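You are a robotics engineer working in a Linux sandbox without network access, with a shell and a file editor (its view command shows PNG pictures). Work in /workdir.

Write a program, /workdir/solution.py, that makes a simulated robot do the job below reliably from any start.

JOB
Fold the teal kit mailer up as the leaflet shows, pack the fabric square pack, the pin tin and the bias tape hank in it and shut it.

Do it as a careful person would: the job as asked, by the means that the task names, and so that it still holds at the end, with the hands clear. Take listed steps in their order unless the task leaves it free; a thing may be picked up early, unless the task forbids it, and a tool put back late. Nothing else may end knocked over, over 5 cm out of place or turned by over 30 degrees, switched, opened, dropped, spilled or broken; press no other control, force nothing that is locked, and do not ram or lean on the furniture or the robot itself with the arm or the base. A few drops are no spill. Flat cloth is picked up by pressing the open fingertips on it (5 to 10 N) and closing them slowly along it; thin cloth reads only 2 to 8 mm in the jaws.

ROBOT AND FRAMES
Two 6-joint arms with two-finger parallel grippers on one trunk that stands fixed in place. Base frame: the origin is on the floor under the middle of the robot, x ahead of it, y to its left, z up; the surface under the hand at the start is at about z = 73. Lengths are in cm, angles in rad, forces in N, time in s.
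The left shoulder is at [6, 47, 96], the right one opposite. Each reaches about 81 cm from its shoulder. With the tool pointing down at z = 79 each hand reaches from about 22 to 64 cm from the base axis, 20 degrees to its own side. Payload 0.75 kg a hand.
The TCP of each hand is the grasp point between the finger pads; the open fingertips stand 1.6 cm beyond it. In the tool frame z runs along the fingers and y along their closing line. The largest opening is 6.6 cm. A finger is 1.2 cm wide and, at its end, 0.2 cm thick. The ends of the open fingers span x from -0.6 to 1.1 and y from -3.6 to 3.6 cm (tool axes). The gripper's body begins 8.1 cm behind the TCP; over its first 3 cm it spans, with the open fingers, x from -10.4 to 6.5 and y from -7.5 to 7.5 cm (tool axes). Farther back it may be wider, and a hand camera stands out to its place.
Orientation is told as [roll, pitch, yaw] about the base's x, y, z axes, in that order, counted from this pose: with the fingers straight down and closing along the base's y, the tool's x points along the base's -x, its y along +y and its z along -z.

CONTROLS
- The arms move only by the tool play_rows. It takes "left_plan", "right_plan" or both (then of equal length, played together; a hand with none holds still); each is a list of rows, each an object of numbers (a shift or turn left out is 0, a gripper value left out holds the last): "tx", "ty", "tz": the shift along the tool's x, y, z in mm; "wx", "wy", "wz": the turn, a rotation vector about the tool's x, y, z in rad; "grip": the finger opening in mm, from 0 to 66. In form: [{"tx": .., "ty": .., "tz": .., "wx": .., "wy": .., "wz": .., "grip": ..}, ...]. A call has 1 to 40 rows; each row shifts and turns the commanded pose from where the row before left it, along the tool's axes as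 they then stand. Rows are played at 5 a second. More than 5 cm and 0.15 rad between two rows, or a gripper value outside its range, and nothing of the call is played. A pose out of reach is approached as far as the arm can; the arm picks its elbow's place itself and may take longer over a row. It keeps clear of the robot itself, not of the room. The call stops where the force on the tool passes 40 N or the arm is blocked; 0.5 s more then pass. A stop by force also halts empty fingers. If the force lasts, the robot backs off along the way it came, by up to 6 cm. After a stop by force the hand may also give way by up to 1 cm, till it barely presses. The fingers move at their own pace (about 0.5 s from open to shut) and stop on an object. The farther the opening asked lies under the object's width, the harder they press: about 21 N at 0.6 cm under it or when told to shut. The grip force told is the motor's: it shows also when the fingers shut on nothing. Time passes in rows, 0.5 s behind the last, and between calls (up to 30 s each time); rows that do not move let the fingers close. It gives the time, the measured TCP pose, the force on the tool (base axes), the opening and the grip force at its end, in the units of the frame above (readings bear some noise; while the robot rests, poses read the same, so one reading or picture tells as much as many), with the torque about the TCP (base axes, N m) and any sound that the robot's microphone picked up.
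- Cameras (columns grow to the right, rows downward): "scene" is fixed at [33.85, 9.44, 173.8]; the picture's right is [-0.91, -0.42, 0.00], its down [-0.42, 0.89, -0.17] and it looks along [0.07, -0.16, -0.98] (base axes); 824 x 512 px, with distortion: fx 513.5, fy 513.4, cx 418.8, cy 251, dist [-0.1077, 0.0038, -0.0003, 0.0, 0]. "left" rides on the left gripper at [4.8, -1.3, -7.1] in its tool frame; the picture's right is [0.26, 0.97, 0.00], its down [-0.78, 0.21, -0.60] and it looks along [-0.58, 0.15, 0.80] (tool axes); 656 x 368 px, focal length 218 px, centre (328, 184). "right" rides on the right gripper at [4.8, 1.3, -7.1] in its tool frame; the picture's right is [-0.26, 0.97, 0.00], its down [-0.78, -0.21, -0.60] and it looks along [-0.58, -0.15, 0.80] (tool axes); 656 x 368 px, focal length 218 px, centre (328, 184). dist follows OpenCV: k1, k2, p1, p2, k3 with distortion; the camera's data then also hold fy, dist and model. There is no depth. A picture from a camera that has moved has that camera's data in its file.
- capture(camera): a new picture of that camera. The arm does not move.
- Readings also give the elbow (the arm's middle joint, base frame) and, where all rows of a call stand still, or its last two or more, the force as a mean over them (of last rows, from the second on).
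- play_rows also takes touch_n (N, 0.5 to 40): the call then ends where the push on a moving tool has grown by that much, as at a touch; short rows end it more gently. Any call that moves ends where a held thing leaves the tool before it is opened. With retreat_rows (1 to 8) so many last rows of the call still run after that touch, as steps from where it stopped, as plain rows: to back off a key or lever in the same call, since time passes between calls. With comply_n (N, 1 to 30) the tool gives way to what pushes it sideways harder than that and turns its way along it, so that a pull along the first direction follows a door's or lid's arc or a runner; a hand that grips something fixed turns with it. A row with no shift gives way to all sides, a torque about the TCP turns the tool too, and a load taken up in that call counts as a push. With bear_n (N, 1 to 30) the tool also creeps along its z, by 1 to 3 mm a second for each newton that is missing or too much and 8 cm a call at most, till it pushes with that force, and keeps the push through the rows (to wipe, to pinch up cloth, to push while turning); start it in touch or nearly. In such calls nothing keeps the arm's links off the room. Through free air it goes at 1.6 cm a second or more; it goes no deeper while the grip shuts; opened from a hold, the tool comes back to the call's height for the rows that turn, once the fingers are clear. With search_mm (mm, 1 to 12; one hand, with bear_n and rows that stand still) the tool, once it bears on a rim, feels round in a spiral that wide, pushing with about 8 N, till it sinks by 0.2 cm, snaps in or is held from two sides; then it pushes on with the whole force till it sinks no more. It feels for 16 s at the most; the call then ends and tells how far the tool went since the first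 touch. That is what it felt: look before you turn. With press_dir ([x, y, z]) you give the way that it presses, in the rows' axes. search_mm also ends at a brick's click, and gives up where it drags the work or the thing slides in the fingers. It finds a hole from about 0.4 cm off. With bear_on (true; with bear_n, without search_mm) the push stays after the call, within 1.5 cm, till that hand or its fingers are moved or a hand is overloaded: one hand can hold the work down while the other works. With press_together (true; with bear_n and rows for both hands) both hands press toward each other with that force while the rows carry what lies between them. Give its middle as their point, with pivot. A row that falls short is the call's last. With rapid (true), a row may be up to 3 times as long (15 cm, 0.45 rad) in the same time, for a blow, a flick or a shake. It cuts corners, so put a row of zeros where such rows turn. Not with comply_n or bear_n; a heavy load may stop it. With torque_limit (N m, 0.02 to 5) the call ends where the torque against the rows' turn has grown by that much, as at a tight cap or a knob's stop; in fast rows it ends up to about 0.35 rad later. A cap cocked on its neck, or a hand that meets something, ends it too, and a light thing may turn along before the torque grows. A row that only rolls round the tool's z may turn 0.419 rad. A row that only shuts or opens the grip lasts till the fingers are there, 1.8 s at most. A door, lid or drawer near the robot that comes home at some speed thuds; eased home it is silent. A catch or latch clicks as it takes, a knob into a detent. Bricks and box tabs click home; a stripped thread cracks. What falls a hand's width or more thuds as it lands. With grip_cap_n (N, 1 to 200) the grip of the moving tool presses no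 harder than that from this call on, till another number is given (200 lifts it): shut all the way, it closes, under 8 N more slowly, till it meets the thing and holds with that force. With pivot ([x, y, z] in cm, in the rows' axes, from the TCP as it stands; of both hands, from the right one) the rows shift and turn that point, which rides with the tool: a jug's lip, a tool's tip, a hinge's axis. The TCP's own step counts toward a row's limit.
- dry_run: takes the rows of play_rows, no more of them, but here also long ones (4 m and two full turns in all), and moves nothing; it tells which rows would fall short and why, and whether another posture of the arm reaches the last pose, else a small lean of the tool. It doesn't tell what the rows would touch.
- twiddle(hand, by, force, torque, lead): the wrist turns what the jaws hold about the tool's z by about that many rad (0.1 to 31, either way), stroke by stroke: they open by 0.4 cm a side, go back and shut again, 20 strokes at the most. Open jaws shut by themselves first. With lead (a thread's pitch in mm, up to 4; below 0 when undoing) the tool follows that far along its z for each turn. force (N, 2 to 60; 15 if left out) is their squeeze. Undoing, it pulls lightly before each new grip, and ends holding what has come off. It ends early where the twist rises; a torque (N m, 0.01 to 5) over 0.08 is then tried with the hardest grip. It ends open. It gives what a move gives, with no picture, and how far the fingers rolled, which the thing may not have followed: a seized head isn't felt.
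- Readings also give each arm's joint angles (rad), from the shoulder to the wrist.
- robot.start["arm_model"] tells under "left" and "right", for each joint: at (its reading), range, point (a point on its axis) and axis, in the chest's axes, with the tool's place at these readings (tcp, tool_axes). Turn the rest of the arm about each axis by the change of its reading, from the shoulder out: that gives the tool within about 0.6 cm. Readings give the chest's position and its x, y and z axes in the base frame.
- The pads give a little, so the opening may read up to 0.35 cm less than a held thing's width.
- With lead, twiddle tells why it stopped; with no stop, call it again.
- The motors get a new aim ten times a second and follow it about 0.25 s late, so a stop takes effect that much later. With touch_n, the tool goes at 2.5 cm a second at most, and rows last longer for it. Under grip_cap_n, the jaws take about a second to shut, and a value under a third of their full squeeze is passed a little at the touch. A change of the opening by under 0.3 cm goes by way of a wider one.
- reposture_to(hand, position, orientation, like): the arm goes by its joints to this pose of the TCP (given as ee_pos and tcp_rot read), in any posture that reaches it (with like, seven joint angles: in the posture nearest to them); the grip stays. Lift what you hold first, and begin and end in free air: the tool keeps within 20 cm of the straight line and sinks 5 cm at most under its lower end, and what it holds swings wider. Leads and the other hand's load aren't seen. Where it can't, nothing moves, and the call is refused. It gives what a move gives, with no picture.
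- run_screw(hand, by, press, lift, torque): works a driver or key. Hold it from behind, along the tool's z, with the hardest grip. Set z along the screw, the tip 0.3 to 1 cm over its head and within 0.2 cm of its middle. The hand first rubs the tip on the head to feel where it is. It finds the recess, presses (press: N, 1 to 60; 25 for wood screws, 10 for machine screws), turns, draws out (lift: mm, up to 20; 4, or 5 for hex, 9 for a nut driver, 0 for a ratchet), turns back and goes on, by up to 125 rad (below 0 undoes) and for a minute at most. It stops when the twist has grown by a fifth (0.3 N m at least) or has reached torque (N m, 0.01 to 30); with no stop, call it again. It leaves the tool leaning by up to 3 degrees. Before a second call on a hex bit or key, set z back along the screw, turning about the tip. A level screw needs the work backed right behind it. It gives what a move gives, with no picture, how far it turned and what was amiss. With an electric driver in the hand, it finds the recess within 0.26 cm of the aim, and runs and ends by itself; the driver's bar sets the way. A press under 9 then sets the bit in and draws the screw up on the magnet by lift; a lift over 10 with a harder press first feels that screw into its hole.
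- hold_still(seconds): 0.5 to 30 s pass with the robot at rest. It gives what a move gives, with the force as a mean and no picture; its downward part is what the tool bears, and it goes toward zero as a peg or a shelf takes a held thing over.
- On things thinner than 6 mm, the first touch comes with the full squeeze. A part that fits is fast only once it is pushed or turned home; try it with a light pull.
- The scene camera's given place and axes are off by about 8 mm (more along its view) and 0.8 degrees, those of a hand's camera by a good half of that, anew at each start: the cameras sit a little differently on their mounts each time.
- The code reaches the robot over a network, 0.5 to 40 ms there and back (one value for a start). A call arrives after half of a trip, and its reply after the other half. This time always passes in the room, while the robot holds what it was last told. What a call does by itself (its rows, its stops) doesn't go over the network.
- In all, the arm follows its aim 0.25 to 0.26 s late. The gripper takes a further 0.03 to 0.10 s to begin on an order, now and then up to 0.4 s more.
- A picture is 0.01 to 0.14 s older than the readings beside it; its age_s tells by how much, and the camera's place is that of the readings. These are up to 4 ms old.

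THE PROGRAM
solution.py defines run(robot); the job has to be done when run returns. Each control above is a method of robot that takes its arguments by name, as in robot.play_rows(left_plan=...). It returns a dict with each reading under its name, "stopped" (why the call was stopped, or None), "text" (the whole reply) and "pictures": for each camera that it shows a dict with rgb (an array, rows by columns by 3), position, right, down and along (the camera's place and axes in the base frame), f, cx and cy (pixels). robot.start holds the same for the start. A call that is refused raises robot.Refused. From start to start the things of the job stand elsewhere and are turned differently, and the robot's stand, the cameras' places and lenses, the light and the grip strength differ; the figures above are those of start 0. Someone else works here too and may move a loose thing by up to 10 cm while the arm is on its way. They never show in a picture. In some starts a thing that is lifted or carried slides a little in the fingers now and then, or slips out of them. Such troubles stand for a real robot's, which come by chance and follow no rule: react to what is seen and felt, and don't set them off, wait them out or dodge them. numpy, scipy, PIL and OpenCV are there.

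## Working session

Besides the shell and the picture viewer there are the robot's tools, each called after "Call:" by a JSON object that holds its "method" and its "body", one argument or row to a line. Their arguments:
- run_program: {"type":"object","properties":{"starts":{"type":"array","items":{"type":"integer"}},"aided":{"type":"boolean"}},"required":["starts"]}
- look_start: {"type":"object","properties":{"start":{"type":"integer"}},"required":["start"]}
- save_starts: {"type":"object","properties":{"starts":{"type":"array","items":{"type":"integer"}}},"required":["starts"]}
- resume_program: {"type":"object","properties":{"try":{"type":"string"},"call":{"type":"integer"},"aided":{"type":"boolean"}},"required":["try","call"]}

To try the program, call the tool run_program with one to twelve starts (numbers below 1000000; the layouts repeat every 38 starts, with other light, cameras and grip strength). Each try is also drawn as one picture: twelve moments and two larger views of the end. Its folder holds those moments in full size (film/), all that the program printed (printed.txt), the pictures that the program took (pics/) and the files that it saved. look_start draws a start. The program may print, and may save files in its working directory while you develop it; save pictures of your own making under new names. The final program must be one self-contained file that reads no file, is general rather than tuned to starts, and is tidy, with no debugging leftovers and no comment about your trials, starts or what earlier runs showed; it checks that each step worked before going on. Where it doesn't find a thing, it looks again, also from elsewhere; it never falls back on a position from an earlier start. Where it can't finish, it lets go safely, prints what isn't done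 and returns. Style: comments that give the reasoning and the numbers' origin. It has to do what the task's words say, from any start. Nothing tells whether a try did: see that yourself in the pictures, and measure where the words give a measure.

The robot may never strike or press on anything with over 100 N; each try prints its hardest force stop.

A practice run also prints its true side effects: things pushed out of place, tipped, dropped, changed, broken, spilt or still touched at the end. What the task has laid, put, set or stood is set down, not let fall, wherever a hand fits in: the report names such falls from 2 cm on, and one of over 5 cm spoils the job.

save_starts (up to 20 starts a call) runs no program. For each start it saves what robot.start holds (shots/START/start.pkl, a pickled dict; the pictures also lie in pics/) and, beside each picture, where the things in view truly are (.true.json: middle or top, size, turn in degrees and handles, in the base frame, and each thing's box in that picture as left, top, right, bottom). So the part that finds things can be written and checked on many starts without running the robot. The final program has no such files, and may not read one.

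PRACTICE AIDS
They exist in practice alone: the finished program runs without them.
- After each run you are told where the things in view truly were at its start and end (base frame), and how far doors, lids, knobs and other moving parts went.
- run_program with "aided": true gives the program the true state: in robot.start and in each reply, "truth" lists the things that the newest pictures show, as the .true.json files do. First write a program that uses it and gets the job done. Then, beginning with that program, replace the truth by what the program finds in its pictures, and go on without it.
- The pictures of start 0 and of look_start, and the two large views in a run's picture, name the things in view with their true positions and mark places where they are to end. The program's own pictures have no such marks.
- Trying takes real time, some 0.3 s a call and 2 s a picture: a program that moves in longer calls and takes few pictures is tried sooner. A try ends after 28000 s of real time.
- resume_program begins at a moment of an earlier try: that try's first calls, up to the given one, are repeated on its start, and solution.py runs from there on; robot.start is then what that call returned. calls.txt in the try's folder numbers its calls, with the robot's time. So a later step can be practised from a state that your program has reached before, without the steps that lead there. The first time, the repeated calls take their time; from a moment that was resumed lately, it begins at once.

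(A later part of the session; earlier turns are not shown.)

```bash
cd /workdir; ls; ls runs | tail -12; wc -l src/*.py; cat src/a_geom.py src/b_model.py src/c_vision.py
```

```text
an
build.py
dev
exp
pics
runs
shots
solution.py
src
src_old
start0
tmp
074_start12
075_start12
076_start12
077_start12
078_start12
079_start12
080_start0
080_start1
080_start12
080_start16
080_start30
080_start33
   131 src/a_geom.py
   101 src/b_model.py
   258 src/c_vision.py
   107 src/d_arms.py
   177 src/e_plan.py
   155 src/f_rig.py
   159 src/g_hands.py
   286 src/h_fold.py
   186 src/i_pack.py
   143 src/j_shut.py
   129 src/k_main.py
   101 src/x_dev.py
  1933 total
import copy
import re
from dataclasses import dataclass, field, replace
from functools import partial
from itertools import product

import cv2
import numpy as np
from scipy.ndimage import map_coordinates
from scipy.spatial.distance import cdist
from scipy.spatial.transform import Rotation

# ---------------------------------------------------------------- geometry

X, Y, Z = np.eye(3)
SIDES = {'left': 1, 'right': -1}
OTHER = {'left': 'right', 'right': 'left'}


def vec(*numbers):
    return np.array(numbers, float)


def unit(v):
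    return v / np.linalg.norm(v)


def sind(degrees):
    return np.sin(np.radians(degrees))


def cosd(degrees):
    return np.cos(np.radians(degrees))


def spin(rotvec):
    """Rotation matrix of a rotation vector (rad)."""
    return cv2.Rodrigues(np.array(rotvec, float))[0]


def turn(axis, degrees):
    return spin(np.radians(degrees) * axis)


def rotvec_of(matrix):
    return Rotation.from_matrix(matrix).as_rotvec()


def attitude(yaw=0, du=0, dv=0):
    """Tool axes: fingers down and closing along the second axis, turned by yaw,
    then leaned so that the hand's body moves du and dv degrees along the first two axes."""
    return spin(np.radians([-dv, du, 0])) @ turn(Z, yaw) @ np.diag([-1., 1., -1.])


# ---------------------------------------------------------------- arm kinematics

# Link sizes as robot.start['arm_model'] gives them (cm). The model's third joint is a dummy.
UPPER_ARM, FOREARM, HAND = vec(5.955, 0, 30), 30., 20.
# The usable ranges. Near the straight elbow (0.196) and wrist (0) small moves need wild joint turns,
# and the shoulder keeps 0.05 in reserve for pressing.
JOINT_LOW = vec(-3., -1.8, .55, -3., .2, -3.)
JOINT_HIGH = vec(3., 1.17, 3.05, 3., 2.15, 3.)
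JOINT_RESERVE, LONGEST_SPAN = .08, 59.3
LINK_TO_TOOL = np.array([[0, 0, 1.], [0, 1, 0], [-1, 0, 0]])


def shoulder(side):
    return vec(6, 47 * SIDES[side], 96)


def read_joints(side, reading):
    """The six joint angles, signed so that both arms share one model."""
    q = np.array(reading[side + '_joint angles'])[[0, 1, 3, 4, 5, 6]]
    return q * [-1, 1, 1, -1, 1, -1] if side == 'left' else q


def forward(side, q):
    """TCP, tool axes, and a point on and the direction of each joint's axis."""
    base = spin(q[0] * Z)
    upper = base @ spin(q[1] * Y)
    fore = upper @ spin((q[2] - np.pi / 2) * Y)
    rolled = fore @ spin(q[3] * X)
    hand = rolled @ spin(q[4] * Y)
    top = shoulder(side)
    elbow = top + upper @ UPPER_ARM
    wrist = elbow + FOREARM * fore[:, 0]
    points = np.array([top, top, elbow, wrist, wrist, wrist])
    axes = np.array([Z, base[:, 1], base[:, 1], fore[:, 0], rolled[:, 1], hand[:, 0]])
    return wrist + HAND * hand[:, 0], hand @ spin(q[5] * X) @ LINK_TO_TOOL, points, axes


def rotated(a, b, angle):
    return a * np.cos(angle) - b * np.sin(angle), a * np.sin(angle) + b * np.cos(angle)


def inverse(side, tcp, axes, near=None):
    """Joint angles for one tool pose or many; of the wrist's two solutions the one closer to near."""
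    x, y, z = (tcp - HAND * axes[..., 2] - shoulder(side)).T
    upper = np.linalg.norm(UPPER_ARM)
    span = np.clip(np.sqrt(x * x + y * y + z * z), 1, upper + FOREARM - 1e-3)
    azimuth, slope = np.arctan2(y, x), np.arctan2(z, np.hypot(x, y))
    upper_slope = slope + np.arccos((upper ** 2 + span ** 2 - FOREARM ** 2) / (2 * upper * span))
    fore_slope = slope - np.arccos((FOREARM ** 2 + span ** 2 - upper ** 2) / (2 * FOREARM * span))

    def in_forearm(direction):
        x, y, z = direction.T
        x, y = rotated(x, y, -azimuth)
        x, z = rotated(x, z, -fore_slope)
        return x, y, z

    x, y, z = in_forearm(axes[..., 2])
    pitch, roll = np.arctan2(np.hypot(y, z), x), np.arctan2(y, -z)
    x, y, z = in_forearm(axes[..., 1])
    y, z = rotated(y, z, -roll)
    z, x = rotated(z, x, -pitch)
    lift = np.arctan2(UPPER_ARM[2], UPPER_ARM[0]) - upper_slope
    q = vec(azimuth, lift, np.pi / 2 - fore_slope - lift, roll, pitch, np.arctan2(z, y)).T
    if near is None:
        return q
    flipped = q * [1, 1, 1, 1, -1, 1] + [0, 0, 0, np.pi, 0, np.pi]
    return min((near + (k - near + np.pi) % (2 * np.pi) - np.pi for k in (q, flipped)),
               key=lambda k: np.abs(k - near).sum())


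def overreach(side, tcp, axes):
    """By how much each joint (in 0.1 rad) and the arm's span (cm) pass their limits; below 0 there is room."""
    q = inverse(side, tcp, axes)
    stretch = np.linalg.norm(tcp - HAND * axes[..., 2] - shoulder(side), axis=-1, keepdims=True) - LONGEST_SPAN
    return np.concatenate([10 * (JOINT_RESERVE - np.minimum(q - JOINT_LOW, JOINT_HIGH - q)), stretch], -1)


# ---------------------------------------------------------------- the mailer's shape

# Mailer frame: origin on the table under the middle of the base, u toward the lid, v to the left.
# The outlines (cm) were measured on the flat blank. The creases lie in the card's middle plane.
TABLE_Z, CARD = 73., .3


class Panel:
    def __init__(self, name, parent, hinge, outward, outline):
        self.name, self.parent = name, parent
        self.hinge, self.outward = vec(*hinge, CARD / 2), vec(*outward, 0)
        self.axis = np.cross(self.outward, Z)  # a positive angle folds the panel up
        corners = np.array([(u, v, CARD / 2) for u, v in outline])
        if np.cross(corners[1] - corners[0], corners[2] - corners[1])[2] < 0:
            corners = corners[::-1]
        self.corners = corners
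        self.edges = np.roll(corners, -1, 0) - corners
        self.normals = np.array([unit(np.cross(edge, Z)) for edge in self.edges])

    def on_crease(self, *points):
        return self.parent and all(abs((p - self.hinge) @ self.outward) < .01 for p in points)


def make_panels():
    def both(half):
        return half + [(u, -v) for u, v in reversed(half)]

    panels = [Panel('base', None, (0, 0), (1, 0), both([(-5.65, 9.3), (5.65, 9.3)])),
              Panel('front', 'base', (-5.65, 0), (-1, 0), both([(-11.85, 9), (-5.65, 9)])),
              Panel('back', 'base', (5.65, 0), (1, 0), both([(5.65, 9), (12, 9)])),
              Panel('lid', 'back', (12, 0), (1, 0), both([(12, 8.2), (23.05, 8.2)])),
              Panel('tuck', 'lid', (23.05, 0), (1, 0),
                    both([(23.05, 7.75), (26.55, 7.75), (27.65, 7.45), (28.45, 6.65), (28.75, 5.55)]))]
    for side, s in SIDES.items():
        for name, parent, crease, outline in (
                ('front ear', 'front', 9, [(-11.65, 9), (-11.52, 11.65), (-10.17, 14.13),
                                           (-6.35, 14.13), (-6, 13.8), (-6, 9)]),
                ('back ear', 'back', 9, [(11.75, 9), (11.6, 11.7), (10.2, 14.13),
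                                         (6.35, 14.13), (6, 13.8), (6, 9)]),
                ('outer', 'base', 9.3, [(-5.77, 9.3), (-5.77, 15.65), (5.77, 15.65), (5.77, 9.3)]),
                ('top', side + ' outer', 15.65, [(-5.35, 15.65), (-5.33, 16.4), (5.33, 16.4), (5.35, 15.65)]),
                ('inner', side + ' top', 16.4, [(-5.33, 16.4), (-5.02, 22.37), (5.02, 22.37), (5.33, 16.4)]),
                ('wing', 'lid', 8.2, [(12.25, 8.2), (12.7, 9.6), (13.4, 10.7), (14.4, 11.7), (15.6, 12.65),
                                      (17, 13.57), (20.5, 13.57), (22.38, 8.2)])):
            panels.append(Panel(f'{side} {name}', parent, (0, s * crease), (0, s), [(u, s * v) for u, v in outline]))
    return panels


PANELS = make_panels()
INDEX = {panel.name: i for i, panel in enumerate(PANELS)}


def lineage(i):
    """The panel's number and those of all panels between it and the base."""
    return [i] + lineage(INDEX[PANELS[i].parent]) if i else []


CARRIED_BY = np.array([[j in lineage(i) for j in range(len(PANELS))] for i in range(len(PANELS))])


def edge_samples(step=.4):
    """Points on all cut edges and creases: panel, place, outward normal, and whether it is a cut."""
    samples = []
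    for i, panel in enumerate(PANELS):
        children = [p for p in PANELS if p.parent == panel.name]
        for start, edge, normal in zip(panel.corners, panel.edges, panel.normals):
            if any(child.on_crease(start, start + edge) for child in children):
                continue
            count = max(1, int(np.linalg.norm(edge) / step))
            for point in start + np.outer((np.arange(count) + .5) / count, edge):
                in_notch = point[0] < -11 and abs(point[1]) < 1.3
                on_tab = abs(point[1]) > 22.3 and 1.8 < abs(point[0]) < 4.1
                if panel.on_crease(start, start + edge):
                    samples += [(i, point, normal, False), (i, point, -normal, False)]
                elif not in_notch and not on_tab:
                    samples.append((i, point, normal, True))
    return [np.array(column) for column in zip(*samples)]


def place_panels(origin, axes, angles):
    """Rotation and shift that take each panel from the flat blank to its place."""
    rotations, shifts = [axes], [origin]
    for panel, angle in zip(PANELS[1:], angles[1:]):
        parent = INDEX[panel.parent]
        rotation = rotations[parent] @ turn(panel.axis, angle)
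        rotations.append(rotation)
        shifts.append(shifts[parent] + (rotations[parent] - rotation) @ panel.hinge)
    return np.array(rotations), np.array(shifts)


def cast_rays(placed, eye, points, grow=0.):
    """For each panel and point: where the ray from the eye meets the panel (1 = at the point), or inf."""
    hits = []
    for panel, rotation, shift in zip(PANELS, *placed):
        start, ways = (eye - shift) @ rotation, (points - eye) @ rotation
        t = (CARD / 2 - start[2]) / (ways[:, 2] + 1e-12)
        beyond = (start + t[:, None] * ways) @ panel.normals.T - (panel.corners * panel.normals).sum(1)
        hits.append(np.where((t > 0) & (beyond.max(1) < grow), t, np.inf))
    return np.array(hits)


# ---------------------------------------------------------------- seeing

class View:
    """One picture with its camera's data, white-balanced on the table."""

    def __init__(self, name, reply, loaded=False):
        self.name, self.data, self.loaded = name, reply['pictures'][name], loaded
        self.eye = np.array(self.data['position'], float)
        axes = np.stack([self.data[k] for k in ('right', 'down', 'along')], 1)
        self.axes = Rotation.from_matrix(axes).as_matrix()
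        self.joints = read_joints(name, reply) if name in SIDES else None
        rgb = self.data['rgb'].astype(np.float32)
        # The table is the largest thing that is bright in all three colours. It is cream, not grey.
        dimmest = rgb.min(2)
        table = (dimmest >= np.percentile(dimmest, 80)) & (dimmest <= np.percentile(dimmest, 95))
        self.rgb = rgb / np.maximum(np.median(rgb[table], 0), 60) * np.float32([1, .97, .88])
        red, green, blue = cv2.GaussianBlur(self.rgb, (0, 0), .6).transpose(2, 0, 1)
        yellowness, redness = (green - blue) / (green + blue + .1), (red - green) / (red + green + .1)
        # Each threshold lies half-way between the thing's colour under glare and that of the table or the wood.
        self.masks = {'yellow': (yellowness > .24) & (redness > .02), 'red': (redness > .12) & (yellowness < .09),
                      'blue': (yellowness < -.14) & (blue > .3)}
        self.teal = (green - red) / (green + red + .15) * ~self.masks['blue']  # 0.3 on the card, else under 0.05
        self.red = red
        # 1 on card, -1 on the table, 0 on what may hide either: the dark robot and the coloured things.
        self.votes = np.float32(self.teal > .15) - ((self.teal < .08) & (red > .6) & (blue > .5))

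    def pixels(self, pose, points):
        """Pixel coordinates and depth of points, seen from the pose (axes, eye)."""
        local = (points - pose[1]) @ pose[0]
        depth = local[..., 2]
        x, y = (local[..., k] / np.maximum(depth, .5) for k in (0, 1))
        data = self.data
        if 'dist' in data:
            k1, k2, p1, p2, k3 = data['dist']
            r2 = np.minimum(x * x + y * y, 1.5)
            radial = 1 + k1 * r2 + k2 * r2 ** 2 + k3 * r2 ** 3
            x, y = (x * radial + 2 * p1 * x * y + p2 * (r2 + 2 * x * x),
                    y * radial + 2 * p2 * x * y + p1 * (r2 + 2 * y * y))
        return np.stack([data['cx'] + data['f'] * x, data['cy'] + data.get('fy', data['f']) * y], -1) - .5, depth

    def sample(self, image, pixels, outside=0.):
        return map_coordinates(image, [pixels[..., 1], pixels[..., 0]], order=1, cval=outside)

    def find_edges(self, pixels, normals, reach):
        """Along each normal, the offset (px) of the sharpest step from teal to something lighter."""
        steps = np.arange(-np.ceil(reach.max()) - 2, np.ceil(reach.max()) + 2.1, .5)
        lines = pixels[:, None] + steps[None, :, None] * normals[:, None]
        teal, red = self.sample(self.teal, lines, np.nan), self.sample(self.red, lines, np.nan)
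        lighter = (red[:, 8:] > red[:, :-8] + .05) & (red[:, 8:] > .36)  # the fingers are darker than 0.36
        drop = np.where(lighter & (teal[:, :-8] > .15), teal[:, :-8] - teal[:, 8:], 0)
        drop *= np.clip(1.2 - .5 * (steps[4:-4] / reach[:, None]) ** 2, 0, 1) * (np.abs(steps[4:-4]) <= reach[:, None])
        best, rows = drop.argmax(1), np.arange(len(pixels))
        # Blur mixes colours linearly, so the edge lies where green minus red is at half height.
        window = self.sample(self.rgb[..., 1] - self.rgb[..., 0], lines[rows[:, None], best[:, None] + np.arange(9)])
        share = np.clip((window - window[:, -1:]) / np.maximum(window[:, :1] - window[:, -1:], 1e-3), 0, 1)
        return steps[best] + .5 * (share.sum(1) - .5), drop[rows, best] > .13


class Tracker:
    """Kalman filter over all that the pictures of the mailer tell.

    The motors' readings are off by a constant angle in each joint, which puts the fingertips
    up to 1 cm from where they are read, and the cameras sit askew. The blank's outline is known,
    so each picture of it corrects these errors along with its own pose and crease angles.
    Lengths are in cm and angles in degrees.
    """
    JOINTS = {'right': slice(0, 6), 'left': slice(6, 12)}
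    MOUNT = {'right': slice(12, 18), 'left': slice(18, 24), 'scene': slice(24, 30)}
    JITTER = slice(30, 36)  # what one picture's camera pose has beyond the model
    POSE = slice(36, 42)    # x, y, z, roll, pitch, yaw of the mailer
    PLACE = [36, 37, 41]    # of these, the three that change as it slides
    CREASES = 42            # then one angle for each panel

    def __init__(self):
        hand_mount, scene_mount = [.3] * 3 + [.3] * 3, [.8] * 3 + [1.2] * 3
        spread = [1.6] * 12 + hand_mount * 2 + scene_mount + [0] * 6 + [0, 0, .01, .02, .02, 0] + [.1] * len(PANELS)
        self.cov = np.diag(np.square(spread)) + 1e-8 * np.eye(len(spread))
        self.state = np.zeros(len(spread))
        self.state[self.POSE] = 33, -15, TABLE_Z, 0, 0, 0
        self.samples = edge_samples()

    def offsets(self, side):
        return np.radians(self.state[self.JOINTS[side]])

    def frame(self, state=None):
        pose = (self.state if state is None else state)[self.POSE]
        return pose[:3].copy(), turn(Z, pose[5]) @ turn(Y, pose[4]) @ turn(X, pose[3])

    def pose(self):
        return self.state[self.PLACE]

    def angle(self, name):
        return self.state[self.CREASES + INDEX[name]]

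    def angles(self):
        return self.state[self.CREASES:].copy()

    def placed(self, state=None):
        state = self.state if state is None else state
        return place_panels(*self.frame(state), state[self.CREASES:])

    def reset(self, i, value, spread):
        self.state[i] = value
        self.cov[i, :] = self.cov[:, i] = 0
        self.cov[i, i] = spread ** 2

    def expect(self, folds, spread):
        for name, angle in folds.items():
            self.reset(self.CREASES + INDEX[name], angle, spread)

    def loosen(self, slip):
        """The mailer may have slid this far, and its bent creases may have crept."""
        self.cov[self.PLACE, self.PLACE] += np.square([slip, slip, 5 * slip])
        bent = self.CREASES + np.flatnonzero(np.abs(self.angles()) > 5)
        self.cov[bent, bent] += .5

    def camera(self, view, state=None):
        """The camera's true axes and place, and the axes of the joints that carry it."""
        state = self.state if state is None else state
        axes, eye, joints = view.axes, view.eye, None
        if view.name in SIDES:
            tcp, tool = forward(view.name, view.joints)[:2]
            true_tcp, true_tool, *joints = forward(view.name, view.joints + np.radians(state[self.JOINTS[view.name]]))
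            axes, eye = true_tool @ tool.T @ axes, true_tcp + true_tool @ tool.T @ (eye - tcp)
        error = state[self.MOUNT[view.name]] + state[self.JITTER]
        return axes @ spin(np.radians(error[:3])), eye + axes @ error[3:], joints

    def visible_edges(self, view, state):
        """The samples at which the picture should show teal ending: panel, flat point, flat way outward."""
        axes, eye, _ = self.camera(view, state)
        placed = self.placed(state)
        owner, flat, normal, cut = self.samples
        rotation, shift = placed[0][owner], placed[1][owner]
        sight = flat - np.einsum('nji,nj->ni', rotation, eye - shift)
        distance = np.linalg.norm(sight, axis=1)
        sight /= distance[:, None]
        along = np.cross(Z, normal)
        across = np.cross(along, sight)
        across /= np.linalg.norm(across, axis=1)[:, None] + 1e-9
        across *= np.where((across * normal).sum(1) < 0, -1, 1)[:, None]
        # Only the card's faces are teal, its cut edges are brown. A crease is rounded.
        flat = flat + CARD / 2 * np.where(cut[:, None], -np.sign(sight[:, 2:]) * Z, across)
        points = np.einsum('nij,nj->ni', rotation, flat) + shift
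        outward = np.einsum('nij,nj->ni', rotation, across)
        hits = cast_rays(placed, eye, points, .15)
        hits[owner, np.arange(len(owner))] = np.inf
        hidden = hits.min(0) < 1 - .5 / distance
        pixel = distance / view.data['f']
        clear = np.isinf(cast_rays(placed, eye, points + outward * (.2 + 2 * pixel)[:, None], .1).min(0))
        brown = cut & (-(sight * normal).sum(1) * CARD > 2.2 * pixel)
        broad = ~cut | (np.abs(sight[:, 2]) > .12)
        pixels, depth = view.pixels((axes, eye), points)
        inside = (depth > 3) & (pixels > 4).all(1) & (pixels < np.array(view.teal.shape[::-1]) - 5).all(1)
        keep = inside & ~hidden & (clear | brown) & broad & (np.abs((sight * along).sum(1)) < .95)
        return owner[keep], flat[keep], across[keep], along[keep]

    def predict(self, view, state, owner, flat, across, along):
        """Pixels and picture normals of edge samples, and how the state moves them along those normals."""
        axes, eye, joints = self.camera(view, state)
        rotations, shifts = self.placed(state)
        points, across, along = (np.einsum('nij,nj->ni', rotations[owner], k) for k in (flat, across, along))
        points = points + shifts[owner]
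        pixels = view.pixels((axes, eye), points)[0]
        slope = np.stack([view.pixels((axes, eye), points + .01 * k)[0] - pixels for k in (X, Y, Z)], 2) / .01
        normals = np.einsum('nij,nj->ni', slope, along)[:, ::-1] * [1, -1]
        normals /= np.linalg.norm(normals, axis=1)[:, None]
        normals *= np.sign(np.einsum('ni,nij,nj->n', normals, slope, across))[:, None]
        pull = np.einsum('ni,nij->nj', normals, slope)
        moment = np.cross(points, pull)

        def swing(pivots, directions):
            return np.radians(moment @ directions.T - pull @ np.cross(directions, pivots).T)

        jacobian = np.zeros((len(points), len(state)))
        jacobian[:, self.MOUNT[view.name]] = jacobian[:, self.JITTER] = -np.hstack([swing(eye, axes.T), pull @ axes])
        if joints:
            jacobian[:, self.JOINTS[view.name]] = -swing(*joints)
        jacobian[:, self.POSE] = np.hstack([pull, swing(shifts[0], rotations[0].T)])
        pivots = np.einsum('nij,nj->ni', rotations, [p.hinge for p in PANELS]) + shifts
        directions = np.einsum('nij,nj->ni', rotations, [p.axis for p in PANELS])
        jacobian[:, self.CREASES:] = swing(pivots, directions) * CARRIED_BY[owner]
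        return pixels, normals, jacobian

    def update(self, view):
        """Fit the state to the picture's edges. Returns how many fit, and their share of those found."""
        for i, spread in zip(range(self.JITTER.start, self.JITTER.stop), [.12] * 3 + [.04] * 3):
            self.reset(i, 0, spread * (5 if view.loaded else 1))  # an arm that presses bends past its readings
        state, cov, information = self.state.copy(), self.cov, np.linalg.inv(self.cov)
        fitting = found = np.zeros(0, bool)
        for widest in (40, 25, 15, 9, 5, 3, 3):
            edges = self.visible_edges(view, state)
            if len(edges[0]) < 20:
                return 0, 0.
            pixels, normals, jacobian = self.predict(view, state, *edges)
            reach = np.minimum(3 + 2.5 * np.sqrt((jacobian @ self.cov * jacobian).sum(1)), widest)
            offset, found = view.find_edges(pixels, normals, reach)
            target = pixels + offset[:, None] * normals
            for _ in range(3):
                pixels, normals, jacobian = self.predict(view, state, *edges)
                miss = ((target - pixels) * normals).sum(1)
                # Neighbouring samples share their errors, so each counts as a third of a measurement.
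                noise = np.hypot(reach / 5, .03 * np.linalg.norm(jacobian[:, self.POSE][:, :3], axis=1))
                weight = found / (1 + (miss / noise) ** 2) / (3 * noise ** 2)
                cov = np.linalg.inv(information + jacobian.T @ (weight[:, None] * jacobian))
                state = state + cov @ (jacobian.T @ (weight * miss) + information @ (self.state - state))
            fitting = found & (np.abs(miss) < 1.5 * noise)
        share = fitting.sum() / max(found.sum(), 1)
        if fitting.sum() >= 20 and share > .5:
            self.state, self.cov = state, cov
            self.state[self.JITTER] = 0
        return fitting.sum(), share

    def outlines(self, state):
        return [panel.corners @ rotation.T + shift for panel, rotation, shift in zip(PANELS, *self.placed(state))]

    def search_pose(self, view, yaws):
        """Find the mailer anywhere on the table by its silhouette in a picture from above."""
        cell, low, size = .5, vec(-10, -85), (260, 260)
        axes, eye, _ = self.camera(view)
        grid = np.dstack([low + cell * np.indices(size).transpose(1, 2, 0), np.full(size, TABLE_Z)])
        votes = view.sample(view.votes, view.pixels((axes, eye), grid)[0])
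        best = (-np.inf,)
        for yaw in yaws:
            state = self.state.copy()
            state[self.PLACE[2]] = yaw
            shadows = [(eye + (c - eye) * (eye[2] - TABLE_Z) / (eye[2] - c[:, 2:]))[:, :2] for c in self.outlines(state)]
            corner, far = np.vstack(shadows).min(0), np.vstack(shadows).max(0)
            shape = np.zeros(((far - corner) / cell + 2).astype(int), np.float32)
            for shadow in shadows:
                cv2.fillConvexPoly(shape, ((shadow - corner)[:, ::-1] / cell * 16).astype(np.int32), 1, shift=4)
            scores = cv2.matchTemplate(votes, shape, cv2.TM_CCORR)
            place = low + cell * np.array(np.unravel_index(scores.argmax(), scores.shape))
            best = max(best, (scores.max(), *(self.pose()[:2] + place - corner), yaw))
        for i, value, spread in zip(self.PLACE, best[1:], (1.5, 1.5, 4.)):
            self.reset(i, value, spread)

    def agreement(self, view):
        """The pixels of card and of table within the mailer's silhouette, as shares of all card in the picture."""
        pose, shape = self.camera(view)[:2], np.zeros(view.teal.shape, np.uint8)
        for corners in self.outlines(self.state):
            # Part of a panel may lie behind a hand's camera, so the outline is taken point by point.
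            pixels, depth = view.pixels(pose, np.linspace(corners, np.roll(corners, 1, 0), 20).reshape(-1, 3))
            if (depth > 1).sum() > 2:
                cv2.fillConvexPoly(shape, cv2.convexHull((pixels[depth > 1] * 16).astype(np.int32)), 1, shift=4)
        within, card = view.votes[shape > 0], (view.votes > 0).sum() + 1000
        return (within > 0).sum() / card, (within < 0).sum() / card

    def patches(self, view, mask, frame, half, cell, gap):
        """A mask's patches as points in the first two axes of a frame. Parts under gap apart count as one."""
        grid = np.indices(np.int32(2 * vec(*half) / cell)).transpose(1, 2, 0) * cell - half
        pixels, depth = view.pixels(self.camera(view)[:2], frame[0] + grid @ frame[1][:, :2].T)
        marked = np.uint8((view.sample(np.float32(mask), pixels) > .5) & (depth > 2))
        marked = cv2.morphologyEx(marked, cv2.MORPH_OPEN, np.ones((3, 3), np.uint8))
        disc = cv2.getStructuringElement(cv2.MORPH_ELLIPSE, (int(gap / cell) | 1,) * 2)
        count, labels = cv2.connectedComponents(cv2.dilate(marked, disc))
        return [grid[labels * marked == k] for k in range(1, count)]
```

```bash
cd /workdir; cat src/d_arms.py src/e_plan.py src/f_rig.py
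```

```text
# ---------------------------------------------------------------- moving

TIP = vec(.4, 0, 1.48)  # the middle between the fingertips' ends, as the hand cameras and touches show it
OPEN, SHUT = 6.6, 0.

# The soft joints, fitted to readings of free moves: how far each sags (rad) under a unit of the
# arm's own weight, its friction's dead band (rad), and how far it gives (rad per N cm).
SAG = vec(0, 8.4, 5.7, 28.6, 15.9, 25.7) / 1000
DEAD_BAND, DEAD_BAND_PER_SAG = vec(4.5, 0, 8.1, 3, 3.2, 7) / 1000, vec(0, .66, .15, 0, 0, 0)
GIVE = vec(5.5, 4.6, 4.6, 18, 15, 40) / 1e5


class Setback(Exception):
    """A step has gone wrong. It may be tried again after a fresh look."""


@dataclass
class Way:
    """A waypoint in the mailer's frame for the tool point `at`. Axes and grip (cm) left out stay as they are."""
    point: tuple
    axes: np.ndarray = None
    grip: float = None
    at: tuple = tuple(TIP)
    push: tuple = (0, 0, 0)                    # the force (N) that the point is to exert there
    folds: dict = field(default_factory=dict)  # crease angles that will have changed by then
    touching: tuple = ()                       # panels that may lie against the working finger
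    slack: float = 30.                         # by how many degrees the planner may readily turn the hand
    loose: bool = False                        # whether it may also shift the point

    def __post_init__(self):
        self.point, self.at, self.push = vec(*self.point), vec(*self.at), vec(*self.push)

    def but(self, **changes):
        return replace(self, **changes)

    def tcp(self):
        return self.point - self.axes @ self.at


class Arm:
    """Turns true tool poses into rows, making up for reading errors, sag and friction."""

    def __init__(self, side, reading, tracker):
        self.side, self.tracker = side, tracker
        self.read = self.goal = read_joints(side, reading)  # where the joints are, and are meant to be
        self.lag, self.push, self.grip = np.zeros(6), np.zeros(3), OPEN
        self.aim = self.goal - self.sag(self.goal)          # what the controller is believed to be told
        self.hold, self.load = None, 0.                     # how it holds the mailer; the radius of what it carries

    def pose(self, joints=None):
        """True TCP and tool axes at these readings (by default the ones meant)."""
        return forward(self.side, (self.goal if joints is None else joints) + self.tracker.offsets(self.side))[:2]

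    def sag(self, joints):
        _, tool, points, axes = forward(self.side, joints)
        levers = (np.outer([1.81, 1.81, 0, 0, 0, 0], points[2] - points[1])
                  + np.outer([1.28, 1.28, 1.28, 0, 0, 0], points[3] - points[2]) + tool @ vec(-1.5, 0, 10))
        return SAG * (axes * np.cross(levers, -Z)).sum(1) / 30

    def expand(self, ways, frame, step):
        """Even steps through the waypoints: TCP, axes, grip and push, in the base frame."""
        origin, basis = frame
        (tcp, axes), push, grip, steps = self.pose(), self.push, self.grip, []
        for way in ways:
            start, end = tcp + axes @ way.at, origin + basis @ way.point
            twist = np.zeros(3) if way.axes is None else rotvec_of(axes.T @ basis @ way.axes)
            grip = grip if way.grip is None else way.grip
            count = int(np.ceil(max(.5, np.linalg.norm(end - start) / step - .05, np.linalg.norm(twist) / .115,
                                    np.linalg.norm(basis @ way.push - push) / 4)))
            for share in np.arange(1, count + 1) / count:
                now = axes @ spin(share * twist)
                steps.append((start + share * (end - start) - now @ way.at, now, grip,
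                              push + share * (basis @ way.push - push)))
            tcp, axes, _, push = steps[-1]
        return steps

    def row(self, tcp, axes, grip, push):
        offsets = self.tracker.offsets(self.side)
        goal = inverse(self.side, tcp, axes, self.goal + offsets) - offsets
        sag = self.sag(goal)
        band = DEAD_BAND + DEAD_BAND_PER_SAG * np.abs(sag)
        # A joint trails by its dead band. At a reversal the command crosses that band six times as fast as
        # the joint is to move, so it neither dwells there nor jumps back and forth.
        _, _, points, joint_axes = forward(self.side, goal)
        levers = GIVE[:, None] * np.cross(joint_axes, tcp + axes @ TIP - points)
        lag = np.clip(self.lag - 6 * (goal - self.goal + levers @ (push - self.push)), -band, band)
        give = levers @ push
        aim = goal - sag - lag + give
        (old, old_axes), (new, new_axes) = forward(self.side, self.aim)[:2], forward(self.side, aim)[:2]
        shift, twist = old_axes.T @ (new - old) * 10, rotvec_of(old_axes.T @ new_axes)
        excess = max(np.linalg.norm(shift) / 49, np.linalg.norm(twist) / .148)
        if excess > 1:  # over the limits of a row: the next one makes up for the rest
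            shift, twist = shift / excess, twist / excess
            aim = inverse(self.side, old + old_axes @ shift / 10, old_axes @ spin(twist), aim)
        self.goal, self.aim, self.lag, self.push, self.grip = goal, aim, lag, push, grip
        return dict(zip(('tx', 'ty', 'tz', 'wx', 'wy', 'wz', 'grip'), map(float, (*shift, *twist, grip * 10))))

    def relax(self):
        """Mean to be just where the arm is, pushing nowhere, with every joint in the middle of its dead band."""
        self.goal, self.lag, self.push = self.read, np.zeros(6), np.zeros(3)

    def error(self):
        """Where the fingertips are, less where they are meant to be."""
        (tcp, axes), (goal, goal_axes) = self.pose(self.read), self.pose()
        return tcp - goal + (axes - goal_axes) @ TIP


# ---------------------------------------------------------------- keeping clear

def hand_spheres(side, grip):
    """The hand as spheres in its tool frame: x, y, z, radius, the room that each is to keep, and its finger.
    The sizes are those of the gripper's outline in the pictures."""
    spheres = []
    for sign in (1, -1):
        for depth in (.5, 1.5, 2.6, 4, 5.6, 7.5):
            radius, half_width = .1 + .2 * min(depth, 6.5), .5 + .34 * min(depth, 6.5)
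            spheres += [(TIP[0] + k * (half_width - radius), sign * (grip / 2 + radius), TIP[2] - depth,
                         radius, .3, sign) for k in (-1, 0, 1)]
    spheres += [(x, y, -8.9, 1.8, 1.2, 0) for x in (-1.2, 1.6) for y in (-6, -3, 0, 3, 6)]  # the fingers' rail
    spheres += [(4.7, -1.3 * SIDES[side], -8.2, 2, 1, 0),                                     # the camera
                (-8.5, 0, -11.8, 3.3, 1, 0), (-4.5, 0, -12.3, 1.9, 1, 0)]                    # the empty mount
    spheres += [(0, 0, z, 3.4, 1, 0) for z in (-13, -17, -21)]                               # the wrist
    return np.array(spheres)


def arm_spheres(side, tcp, axes, grip, load=0.):
    """The spheres of the hand, its load and the forearm, in the base frame."""
    elbow, wrist = forward(side, inverse(side, tcp, axes))[2][2:4]
    hand = np.vstack([hand_spheres(side, grip), (*TIP, load, load / 4, 0)])
    hand[:, :3] = tcp + hand[:, :3] @ axes.T
    return np.vstack([hand, [(*(wrist + k * (elbow - wrist)), 3.5, 1, 0) for k in (.2, .4, .6)]])


class Block:
    """An upright box that the hands and the mailer keep clear of."""

    def __init__(self, middle, half, yaw=0.):
        self.middle, self.half, self.axes = vec(*middle), vec(*half), turn(Z, yaw)

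    @classmethod
    def around(cls, points, margin, low, high):
        """The smallest block over these points of the table, between two heights above it."""
        middle, size, yaw = cv2.minAreaRect(np.float32(points[:, :2]))
        return cls((*middle, TABLE_Z + (low + high) / 2), (*(vec(*size) / 2 + margin), (high - low) / 2), yaw)

    def distance(self, points):
        beyond = np.abs((points - self.middle) @ self.axes) - self.half
        return np.linalg.norm(np.maximum(beyond, 0), axis=-1) + np.minimum(beyond.max(-1), 0)


PLATE = Block((0, 0, 81), (18, 60, 2))  # the board that carries the arms
RIM_NORMALS = np.array([np.resize(p.normals, (10, 3)) for p in PANELS])
RIM_OFFSETS = np.array([np.resize((p.corners * p.normals).sum(1), 10) for p in PANELS])


def clearance(blocks, points):
    return np.min([block.distance(points) for block in blocks], 0)


def panel_distances(placed, points):
    """From each panel to each point."""
    flat = (points - placed[1][:, None]) @ placed[0]
    beyond = (RIM_NORMALS @ flat.transpose(0, 2, 1) - RIM_OFFSETS[..., None]).max(1)
    return np.hypot(np.maximum(beyond, 0), flat[..., 2] - CARD / 2) - CARD / 2


class Planner:
    """Turns the hand at each waypoint, and shifts the loose ones, till it is clear of everything and in reach."""

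    def __init__(self, arm, blocks, other):
        self.side, self.load, self.blocks, self.other = arm.side, arm.load, blocks, other
        self.frame, self.angles = arm.tracker.frame(), arm.tracker.angles()

    def misfit(self, way, placed, change):
        """By how much each sphere (cm) and each joint (0.1 rad) lacks room."""
        origin, basis = self.frame
        axes = basis @ spin(change[:3]) @ way.axes
        tcp = origin + basis @ (way.point + 10 * change[3:]) - axes @ way.at
        spheres = arm_spheres(self.side, tcp, axes, way.grip, self.load)
        centres, (radius, room, finger) = spheres[:, :3], spheres[:, 3:].T
        distances = panel_distances(placed, centres)
        working = (finger != 0) & (finger * way.at[1] >= 0)
        distances[np.ix_([INDEX[name] for name in way.touching], working)] = np.inf
        apart = cdist(centres, self.other[:, :3]) - self.other[:, 3] - 1
        nearest = np.min([distances.min(0), apart.min(1), centres[:, 2] - TABLE_Z, clearance(self.blocks, centres)], 0)
        lack = (radius + room - nearest) * (way.loose or np.linalg.norm(centres - tcp - axes @ way.at, axis=1) > 1)
        return np.maximum(np.r_[lack, overreach(self.side, tcp, axes)], 0)

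    def refine(self, ways):
        """Damped Gauss-Newton over all waypoints."""
        placed = [place_panels(*self.frame, with_folds(self.angles, way.folds)) for way in ways]
        count = len(ways)
        # Two penalties keep the change small and even: on itself and on its steps from one waypoint to the next.
        firmness = np.ravel([[30 / way.slack] * 3 + [1 if way.loose else 1e3] * 3 for way in ways])
        steps = np.kron(np.diff(np.eye(count), axis=0), np.diag([3.] * 3 + [1.] * 3))
        prior = np.diag(firmness ** 2) + steps.T @ steps

        def misfits(changes):
            return np.array([self.misfit(*k) for k in zip(ways, placed, changes.reshape(-1, 6))])

        changes, damping = np.zeros(6 * count), 3.
        lack = misfits(changes)
        for _ in range(12):
            normal, gradient = prior.copy(), prior @ changes
            for i in np.flatnonzero(lack.any(1)):
                part = slice(6 * i, 6 * i + (6 if ways[i].loose else 3))
                slopes = np.array([self.misfit(ways[i], placed[i], changes[6 * i:6 * i + 6] + nudge) - lack[i]
                                   for nudge in .003 * np.eye(6)[:part.stop - part.start]]) / .003
                normal[part, part] += slopes @ slopes.T
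                gradient[part] += slopes @ lack[i]
            for _ in range(4):
                tried = changes - np.linalg.solve(normal + damping * np.eye(len(normal)), gradient)
                tried_lack = misfits(tried)
                gain = (lack ** 2).sum() + changes @ prior @ changes - (tried_lack ** 2).sum() - tried @ prior @ tried
                damping *= .5 if gain > 0 else 5
                if gain > 0:
                    changes, lack = tried, tried_lack
                    break
            if gain < .003:
                break
        return [way.but(point=way.point + 10 * change[3:], axes=spin(change[:3]) @ way.axes)
                for way, change in zip(ways, changes.reshape(-1, 6))]


def with_folds(angles, folds):
    angles = angles.copy()
    for name, angle in folds.items():
        angles[INDEX[name]] = angle
    return angles


def outline(angles):
    """Points about 1.6 cm apart along the panels' edges, in the mailer's frame."""
    rotations, shifts = place_panels(np.zeros(3), np.eye(3), angles)
    owner, flat = (column[::4] for column in edge_samples()[:2])
    return np.einsum('nij,nj->ni', rotations[owner], flat) + shifts[owner]


def put(poses, points):
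    """Points of the mailer's frame in the base frame, for each of its poses (x, y, yaw)."""
    x, y = rotated(points[:, 0], points[:, 1], np.radians(poses[:, 2:]))
    return np.stack([x + poses[:, :1], y + poses[:, 1:2], np.broadcast_to(TABLE_Z + points[:, 2], x.shape)], -1)


def crowding(poses, points, blocks):
    """By how much the mailer lacks 1.2 cm of room, twice the error of its sliding, at each pose."""
    return np.maximum(1.2 - clearance(blocks, put(poses, points)).min(1), 0)


def awkwardness(poses, needs, blocks):
    """By how much the hands lack reach or room for their waypoints at each pose of the mailer."""
    lacks, bases = [], Rotation.from_euler('z', poses[:, 2:], degrees=True).as_matrix()
    for side, way in needs:
        spheres = hand_spheres(side, way.grip)
        places = put(poses, np.vstack([way.tcp(), way.tcp() + spheres[:, :3] @ way.axes.T]))
        room = (spheres[:, 3] + spheres[:, 4] - clearance(blocks, places[:, 1:])).max(1)
        reach = overreach(side, places[:, 0], bases @ way.axes).max(1)
        # The planner turns the hand for a fingertip that merely touches a panel, which wins about 2 cm.
        lacks.append(np.maximum(np.maximum(room, reach) + (-2 if way.touching else .2), 0))
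    return np.max(lacks, 0) + np.mean(lacks, 0)


def choose_pose(tracker, needs, movers, blocks, nearest, sweep=()):
    """The pose nearby at which the hands can best do their waypoints, and to which the way is free.
    needs and movers pair hands with waypoints; those of movers count only if the mailer is moved.
    Its middle stays beyond x = nearest. sweep lists the states that its creases will pass through."""
    now, shape = tracker.pose(), outline(tracker.angles())
    shifts = np.array(list(product(*(step * np.arange(-count, count + 1) for step, count in ((1.5, 14), (1.5, 24), (8, 14))))))
    poses = now + shifts
    poses = poses[np.all((poses > (nearest, -32, -65)) & (poses < (44, 3, 45)), 1) | ~shifts.any(1)]
    moved, effort = np.any(poses != now, 1), np.abs(poses - now) @ (.04, .04, .012) + .008 * np.abs(poses[:, 2])
    shapes = np.vstack([shape, *(outline(with_folds(tracker.angles(), folds)) for folds in sweep)])
    costs = effort + 3 * crowding(poses, shapes, blocks)
    hopeful = np.flatnonzero((costs < costs.min() + 6) | ~moved)
    costs[hopeful] += awkwardness(poses[hopeful], needs, blocks)
    hopeful = hopeful[np.argsort(costs[hopeful])[:150]]
    for i in hopeful[moved[hopeful]]:
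        path = np.linspace(now, poses[i], 9)
        squeeze = crowding(path, shape, blocks)
        costs[i] += .8 + 3 * max(squeeze[1:].max() - max(squeeze[0], .5), 0)
    costs[hopeful] += moved[hopeful] * awkwardness(poses[hopeful], movers, blocks)
    return poses[hopeful[costs[hopeful].argmin()]]


# ---------------------------------------------------------------- the robot as a whole

BASE = (np.zeros(3), np.eye(3))


class Rig:
    """Both arms, the cameras, and what is known of the room. Waypoints are in the mailer's frame as last seen."""

    def __init__(self, robot):
        self.robot, self.reply, self.tracker = robot, robot.start, Tracker()
        self.arms = {side: Arm(side, robot.start, self.tracker) for side in SIDES}
        self.things = {'plate': PLATE}  # blocks to keep clear of, by name
        self.nearest = None             # how near to the robot the mailer may come without leaving the table
        self.outcomes = []              # the crease angles that the last move may have left, likeliest first
        self.calibrated, self.wary, self.clicks = False, True, 0

    def blocks(self):
        return list(self.things.values())

    def take(self, reply):
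        self.reply = reply
        self.clicks += sum(line.count('click') for line in reply['text'].splitlines() if 'heard' in line)
        for side, arm in self.arms.items():
            arm.read = read_joints(side, reply)
        return reply

    def wait(self, seconds):
        self.take(self.robot.hold_still(seconds=seconds))

    def play(self, paths, step=3., free=False, frame=None, **options):
        """Move the hands along their waypoints together, in rows of about step cm.
        free says that they end in free air, where any miss is an error of the believed aim."""
        frame = frame or self.tracker.frame()
        steps = {side: self.arms[side].expand(ways, frame, step) for side, ways in paths.items()}
        done, count = 0, max(map(len, steps.values()))
        while done < count:
            plans = {side + '_plan': [self.arms[side].row(*todo[min(k, len(todo) - 1)])
                                      for k in range(done, min(count, done + 40))] for side, todo in steps.items()}
            reply = self.take(self.robot.play_rows(**plans, **options))
            for side, arm in self.arms.items():
                if reply['stopped'] or f'{side} hand out of reach' in reply['text']:
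                    arm.aim = arm.read  # the controller starts anew from where the arm is
            if not reply['stopped']:
                done += 40
            elif 'left the tool' in reply['stopped'] and not any(arm.load for arm in self.arms.values()):
                # A panel that slides between the fingers sets this off. Go on, and let a holding hand press again.
                done += max(1, int(re.search(r'stopped in row (\d+)', reply['text'] + 'stopped in row 1')[1]) - 1)
                count = max(count, done + 1)
                steps = {**{side: [(*arm.pose(), arm.grip, arm.push)] for side, arm in self.arms.items()}, **steps}
            else:
                for arm in self.arms.values():
                    arm.relax()
                raise Setback(reply['stopped'])
        if free:
            for arm in (self.arms[side] for side in paths):
                arm.aim = arm.aim + (1 if np.linalg.norm(arm.error()) > .6 else .6) * (arm.read - arm.goal)

    def move(self, side, *ways, **options):
        self.play({side: ways}, **options)

    def creep(self, side, ways):
        """Let the arm settle at each waypoint, so that it cuts no corner."""
        for way in ways:
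            self.move(side, way, step=1.2)

    def local(self, way):
        """A waypoint of the base frame in the mailer's frame."""
        origin, basis = self.tracker.frame()
        return way.but(point=basis.T @ (way.point - origin), axes=basis.T @ way.axes)

    def where(self, side, at=TIP, meant=True):
        """A tool point and the tool's axes in the mailer's frame, as they are meant to be or as they are."""
        arm, (origin, basis) = self.arms[side], self.tracker.frame()
        tcp, axes = arm.pose(arm.goal if meant else arm.read)
        return basis.T @ (tcp + axes @ at - origin), basis.T @ axes

    def width(self, side):
        return self.reply[side + '_grip_width']

    def wrist_turn(self, side, way):
        """The tool's axes at each share of the way to a waypoint, and the largest turn of a wrist joint.
        Turning these joints evenly keeps them clear of their limits and of a flip."""
        origin, basis = self.tracker.frame()
        first, last = inverse(side, *self.arms[side].pose()), inverse(side, origin + basis @ way.tcp(), basis @ way.axes)
        return lambda share: basis.T @ forward(side, first + share * (last - first))[1], np.abs(last - first)[3:].max()

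    def travel(self, side, way, *after):
        """Go straight to a waypoint through free air."""
        start, (axes, largest) = self.where(side, way.at)[0], self.wrist_turn(side, way)
        self.move(side, *[Way(start + share * (way.point - start), axes(share), way.grip, way.at)
                          for share in np.linspace(0, 1, 2 + int(largest / .45))[1:]], *after, free=True)

    def plan(self, side, ways):
        """These waypoints, made clear of the room, the mailer and the other arm."""
        other = self.arms[OTHER[side]]
        return Planner(self.arms[side], self.blocks(), arm_spheres(other.side, *other.pose(), other.grip)).refine(ways)

    def reach(self, side, way, *after, via=(), make_room=True):
        """Go to a waypoint through free air: up and back, over the walls, and down along the fingers."""
        if make_room and not self.arms[OTHER[side]].hold:
            self.park(OTHER[side])
        (start, start_axes), (axes, largest) = self.where(side, way.at), self.wrist_turn(side, way)
        legs = np.r_[0, np.linalg.norm(np.diff([start, *via, way.point], axis=0), axis=1).cumsum() + .01]
        length = legs[-1] + 6 * largest
        rise = min(length / 4, 2 if self.arms[side].load else 6)  # what may slip out is kept low
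        corners = [start, start + rise * unit(Z - start_axes[:, 2]), *via, way.point + rise * unit(Z - way.axes[:, 2]), way.point]
        marks = np.r_[0, .2 + .6 * legs / legs[-1], 1]
        ways = [Way([np.interp(share, marks, k) for k in zip(*corners)], axes(np.clip((share - .12) / .76, 0, 1)),
                    self.arms[side].grip if share < .3 else way.grip, way.at, loose=True)
                for share in np.linspace(0, 1, 4 + int(length / 3))[1:-1]]
        first = ways[0].but(point=start, axes=start_axes, loose=False, slack=.1)
        self.move(side, *self.plan(side, [first, *ways, way.but(slack=.1)])[1:], *after, free=True)

    def park(self, side):
        """Out of the other arm's way and of the scene camera's view of the table."""
        place = vec(28, 43 * SIDES[side], 96)
        if np.linalg.norm(self.arms[side].pose()[0] - place) > 4:
            self.reach(side, self.local(Way(place, attitude(), OPEN)), make_room=False)

    def view(self, camera):
        loaded = camera in SIDES and self.arms[camera].push.any()
        return View(camera, {**self.reply, **self.robot.capture(camera=camera)}, loaded)

    def fit(self, views, slip):
        """Fit the tracker to the pictures, starting from each outcome in turn, and keep the fit that explains most.
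        Returns whether the mailer is where that fit has it."""
        fits = []
        for rank, outcome in enumerate(self.outcomes or [{}]):
            tracker, score = copy.deepcopy(self.tracker), 0 if rank else 8
            tracker.expect(outcome, 5)
            for view in views:
                tracker.loosen(slip)
                score += tracker.update(view)[0]
            card, table = np.transpose([tracker.agreement(view) for view in views])
            fits.append((score + 300 * (card - table).sum(), tracker, card, table))
        _, tracker, card, table = max(fits, key=lambda fit: fit[0])
        if self.wary and np.any(table > .2 * card + .02):
            return False
        self.tracker.state, self.tracker.cov, self.outcomes = tracker.state, tracker.cov, []
        return True

    def look(self, *cameras, slip=.3):
        if not self.fit([self.view(camera) for camera in cameras], slip):
            raise Setback('the mailer has moved')

    def lookouts(self):
        """Pictures of the table: the scene camera's, and then, as long as more are asked for, the hands'."""
        for side in SIDES:
            self.park(side)
        yield self.view('scene')
        for side, (x, y) in product(SIDES, ((32, 20), (38, 3))):
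            self.reach(side, self.local(Way((x, y * SIDES[side], 100), attitude(), OPEN)))
            yield self.view(side)
```

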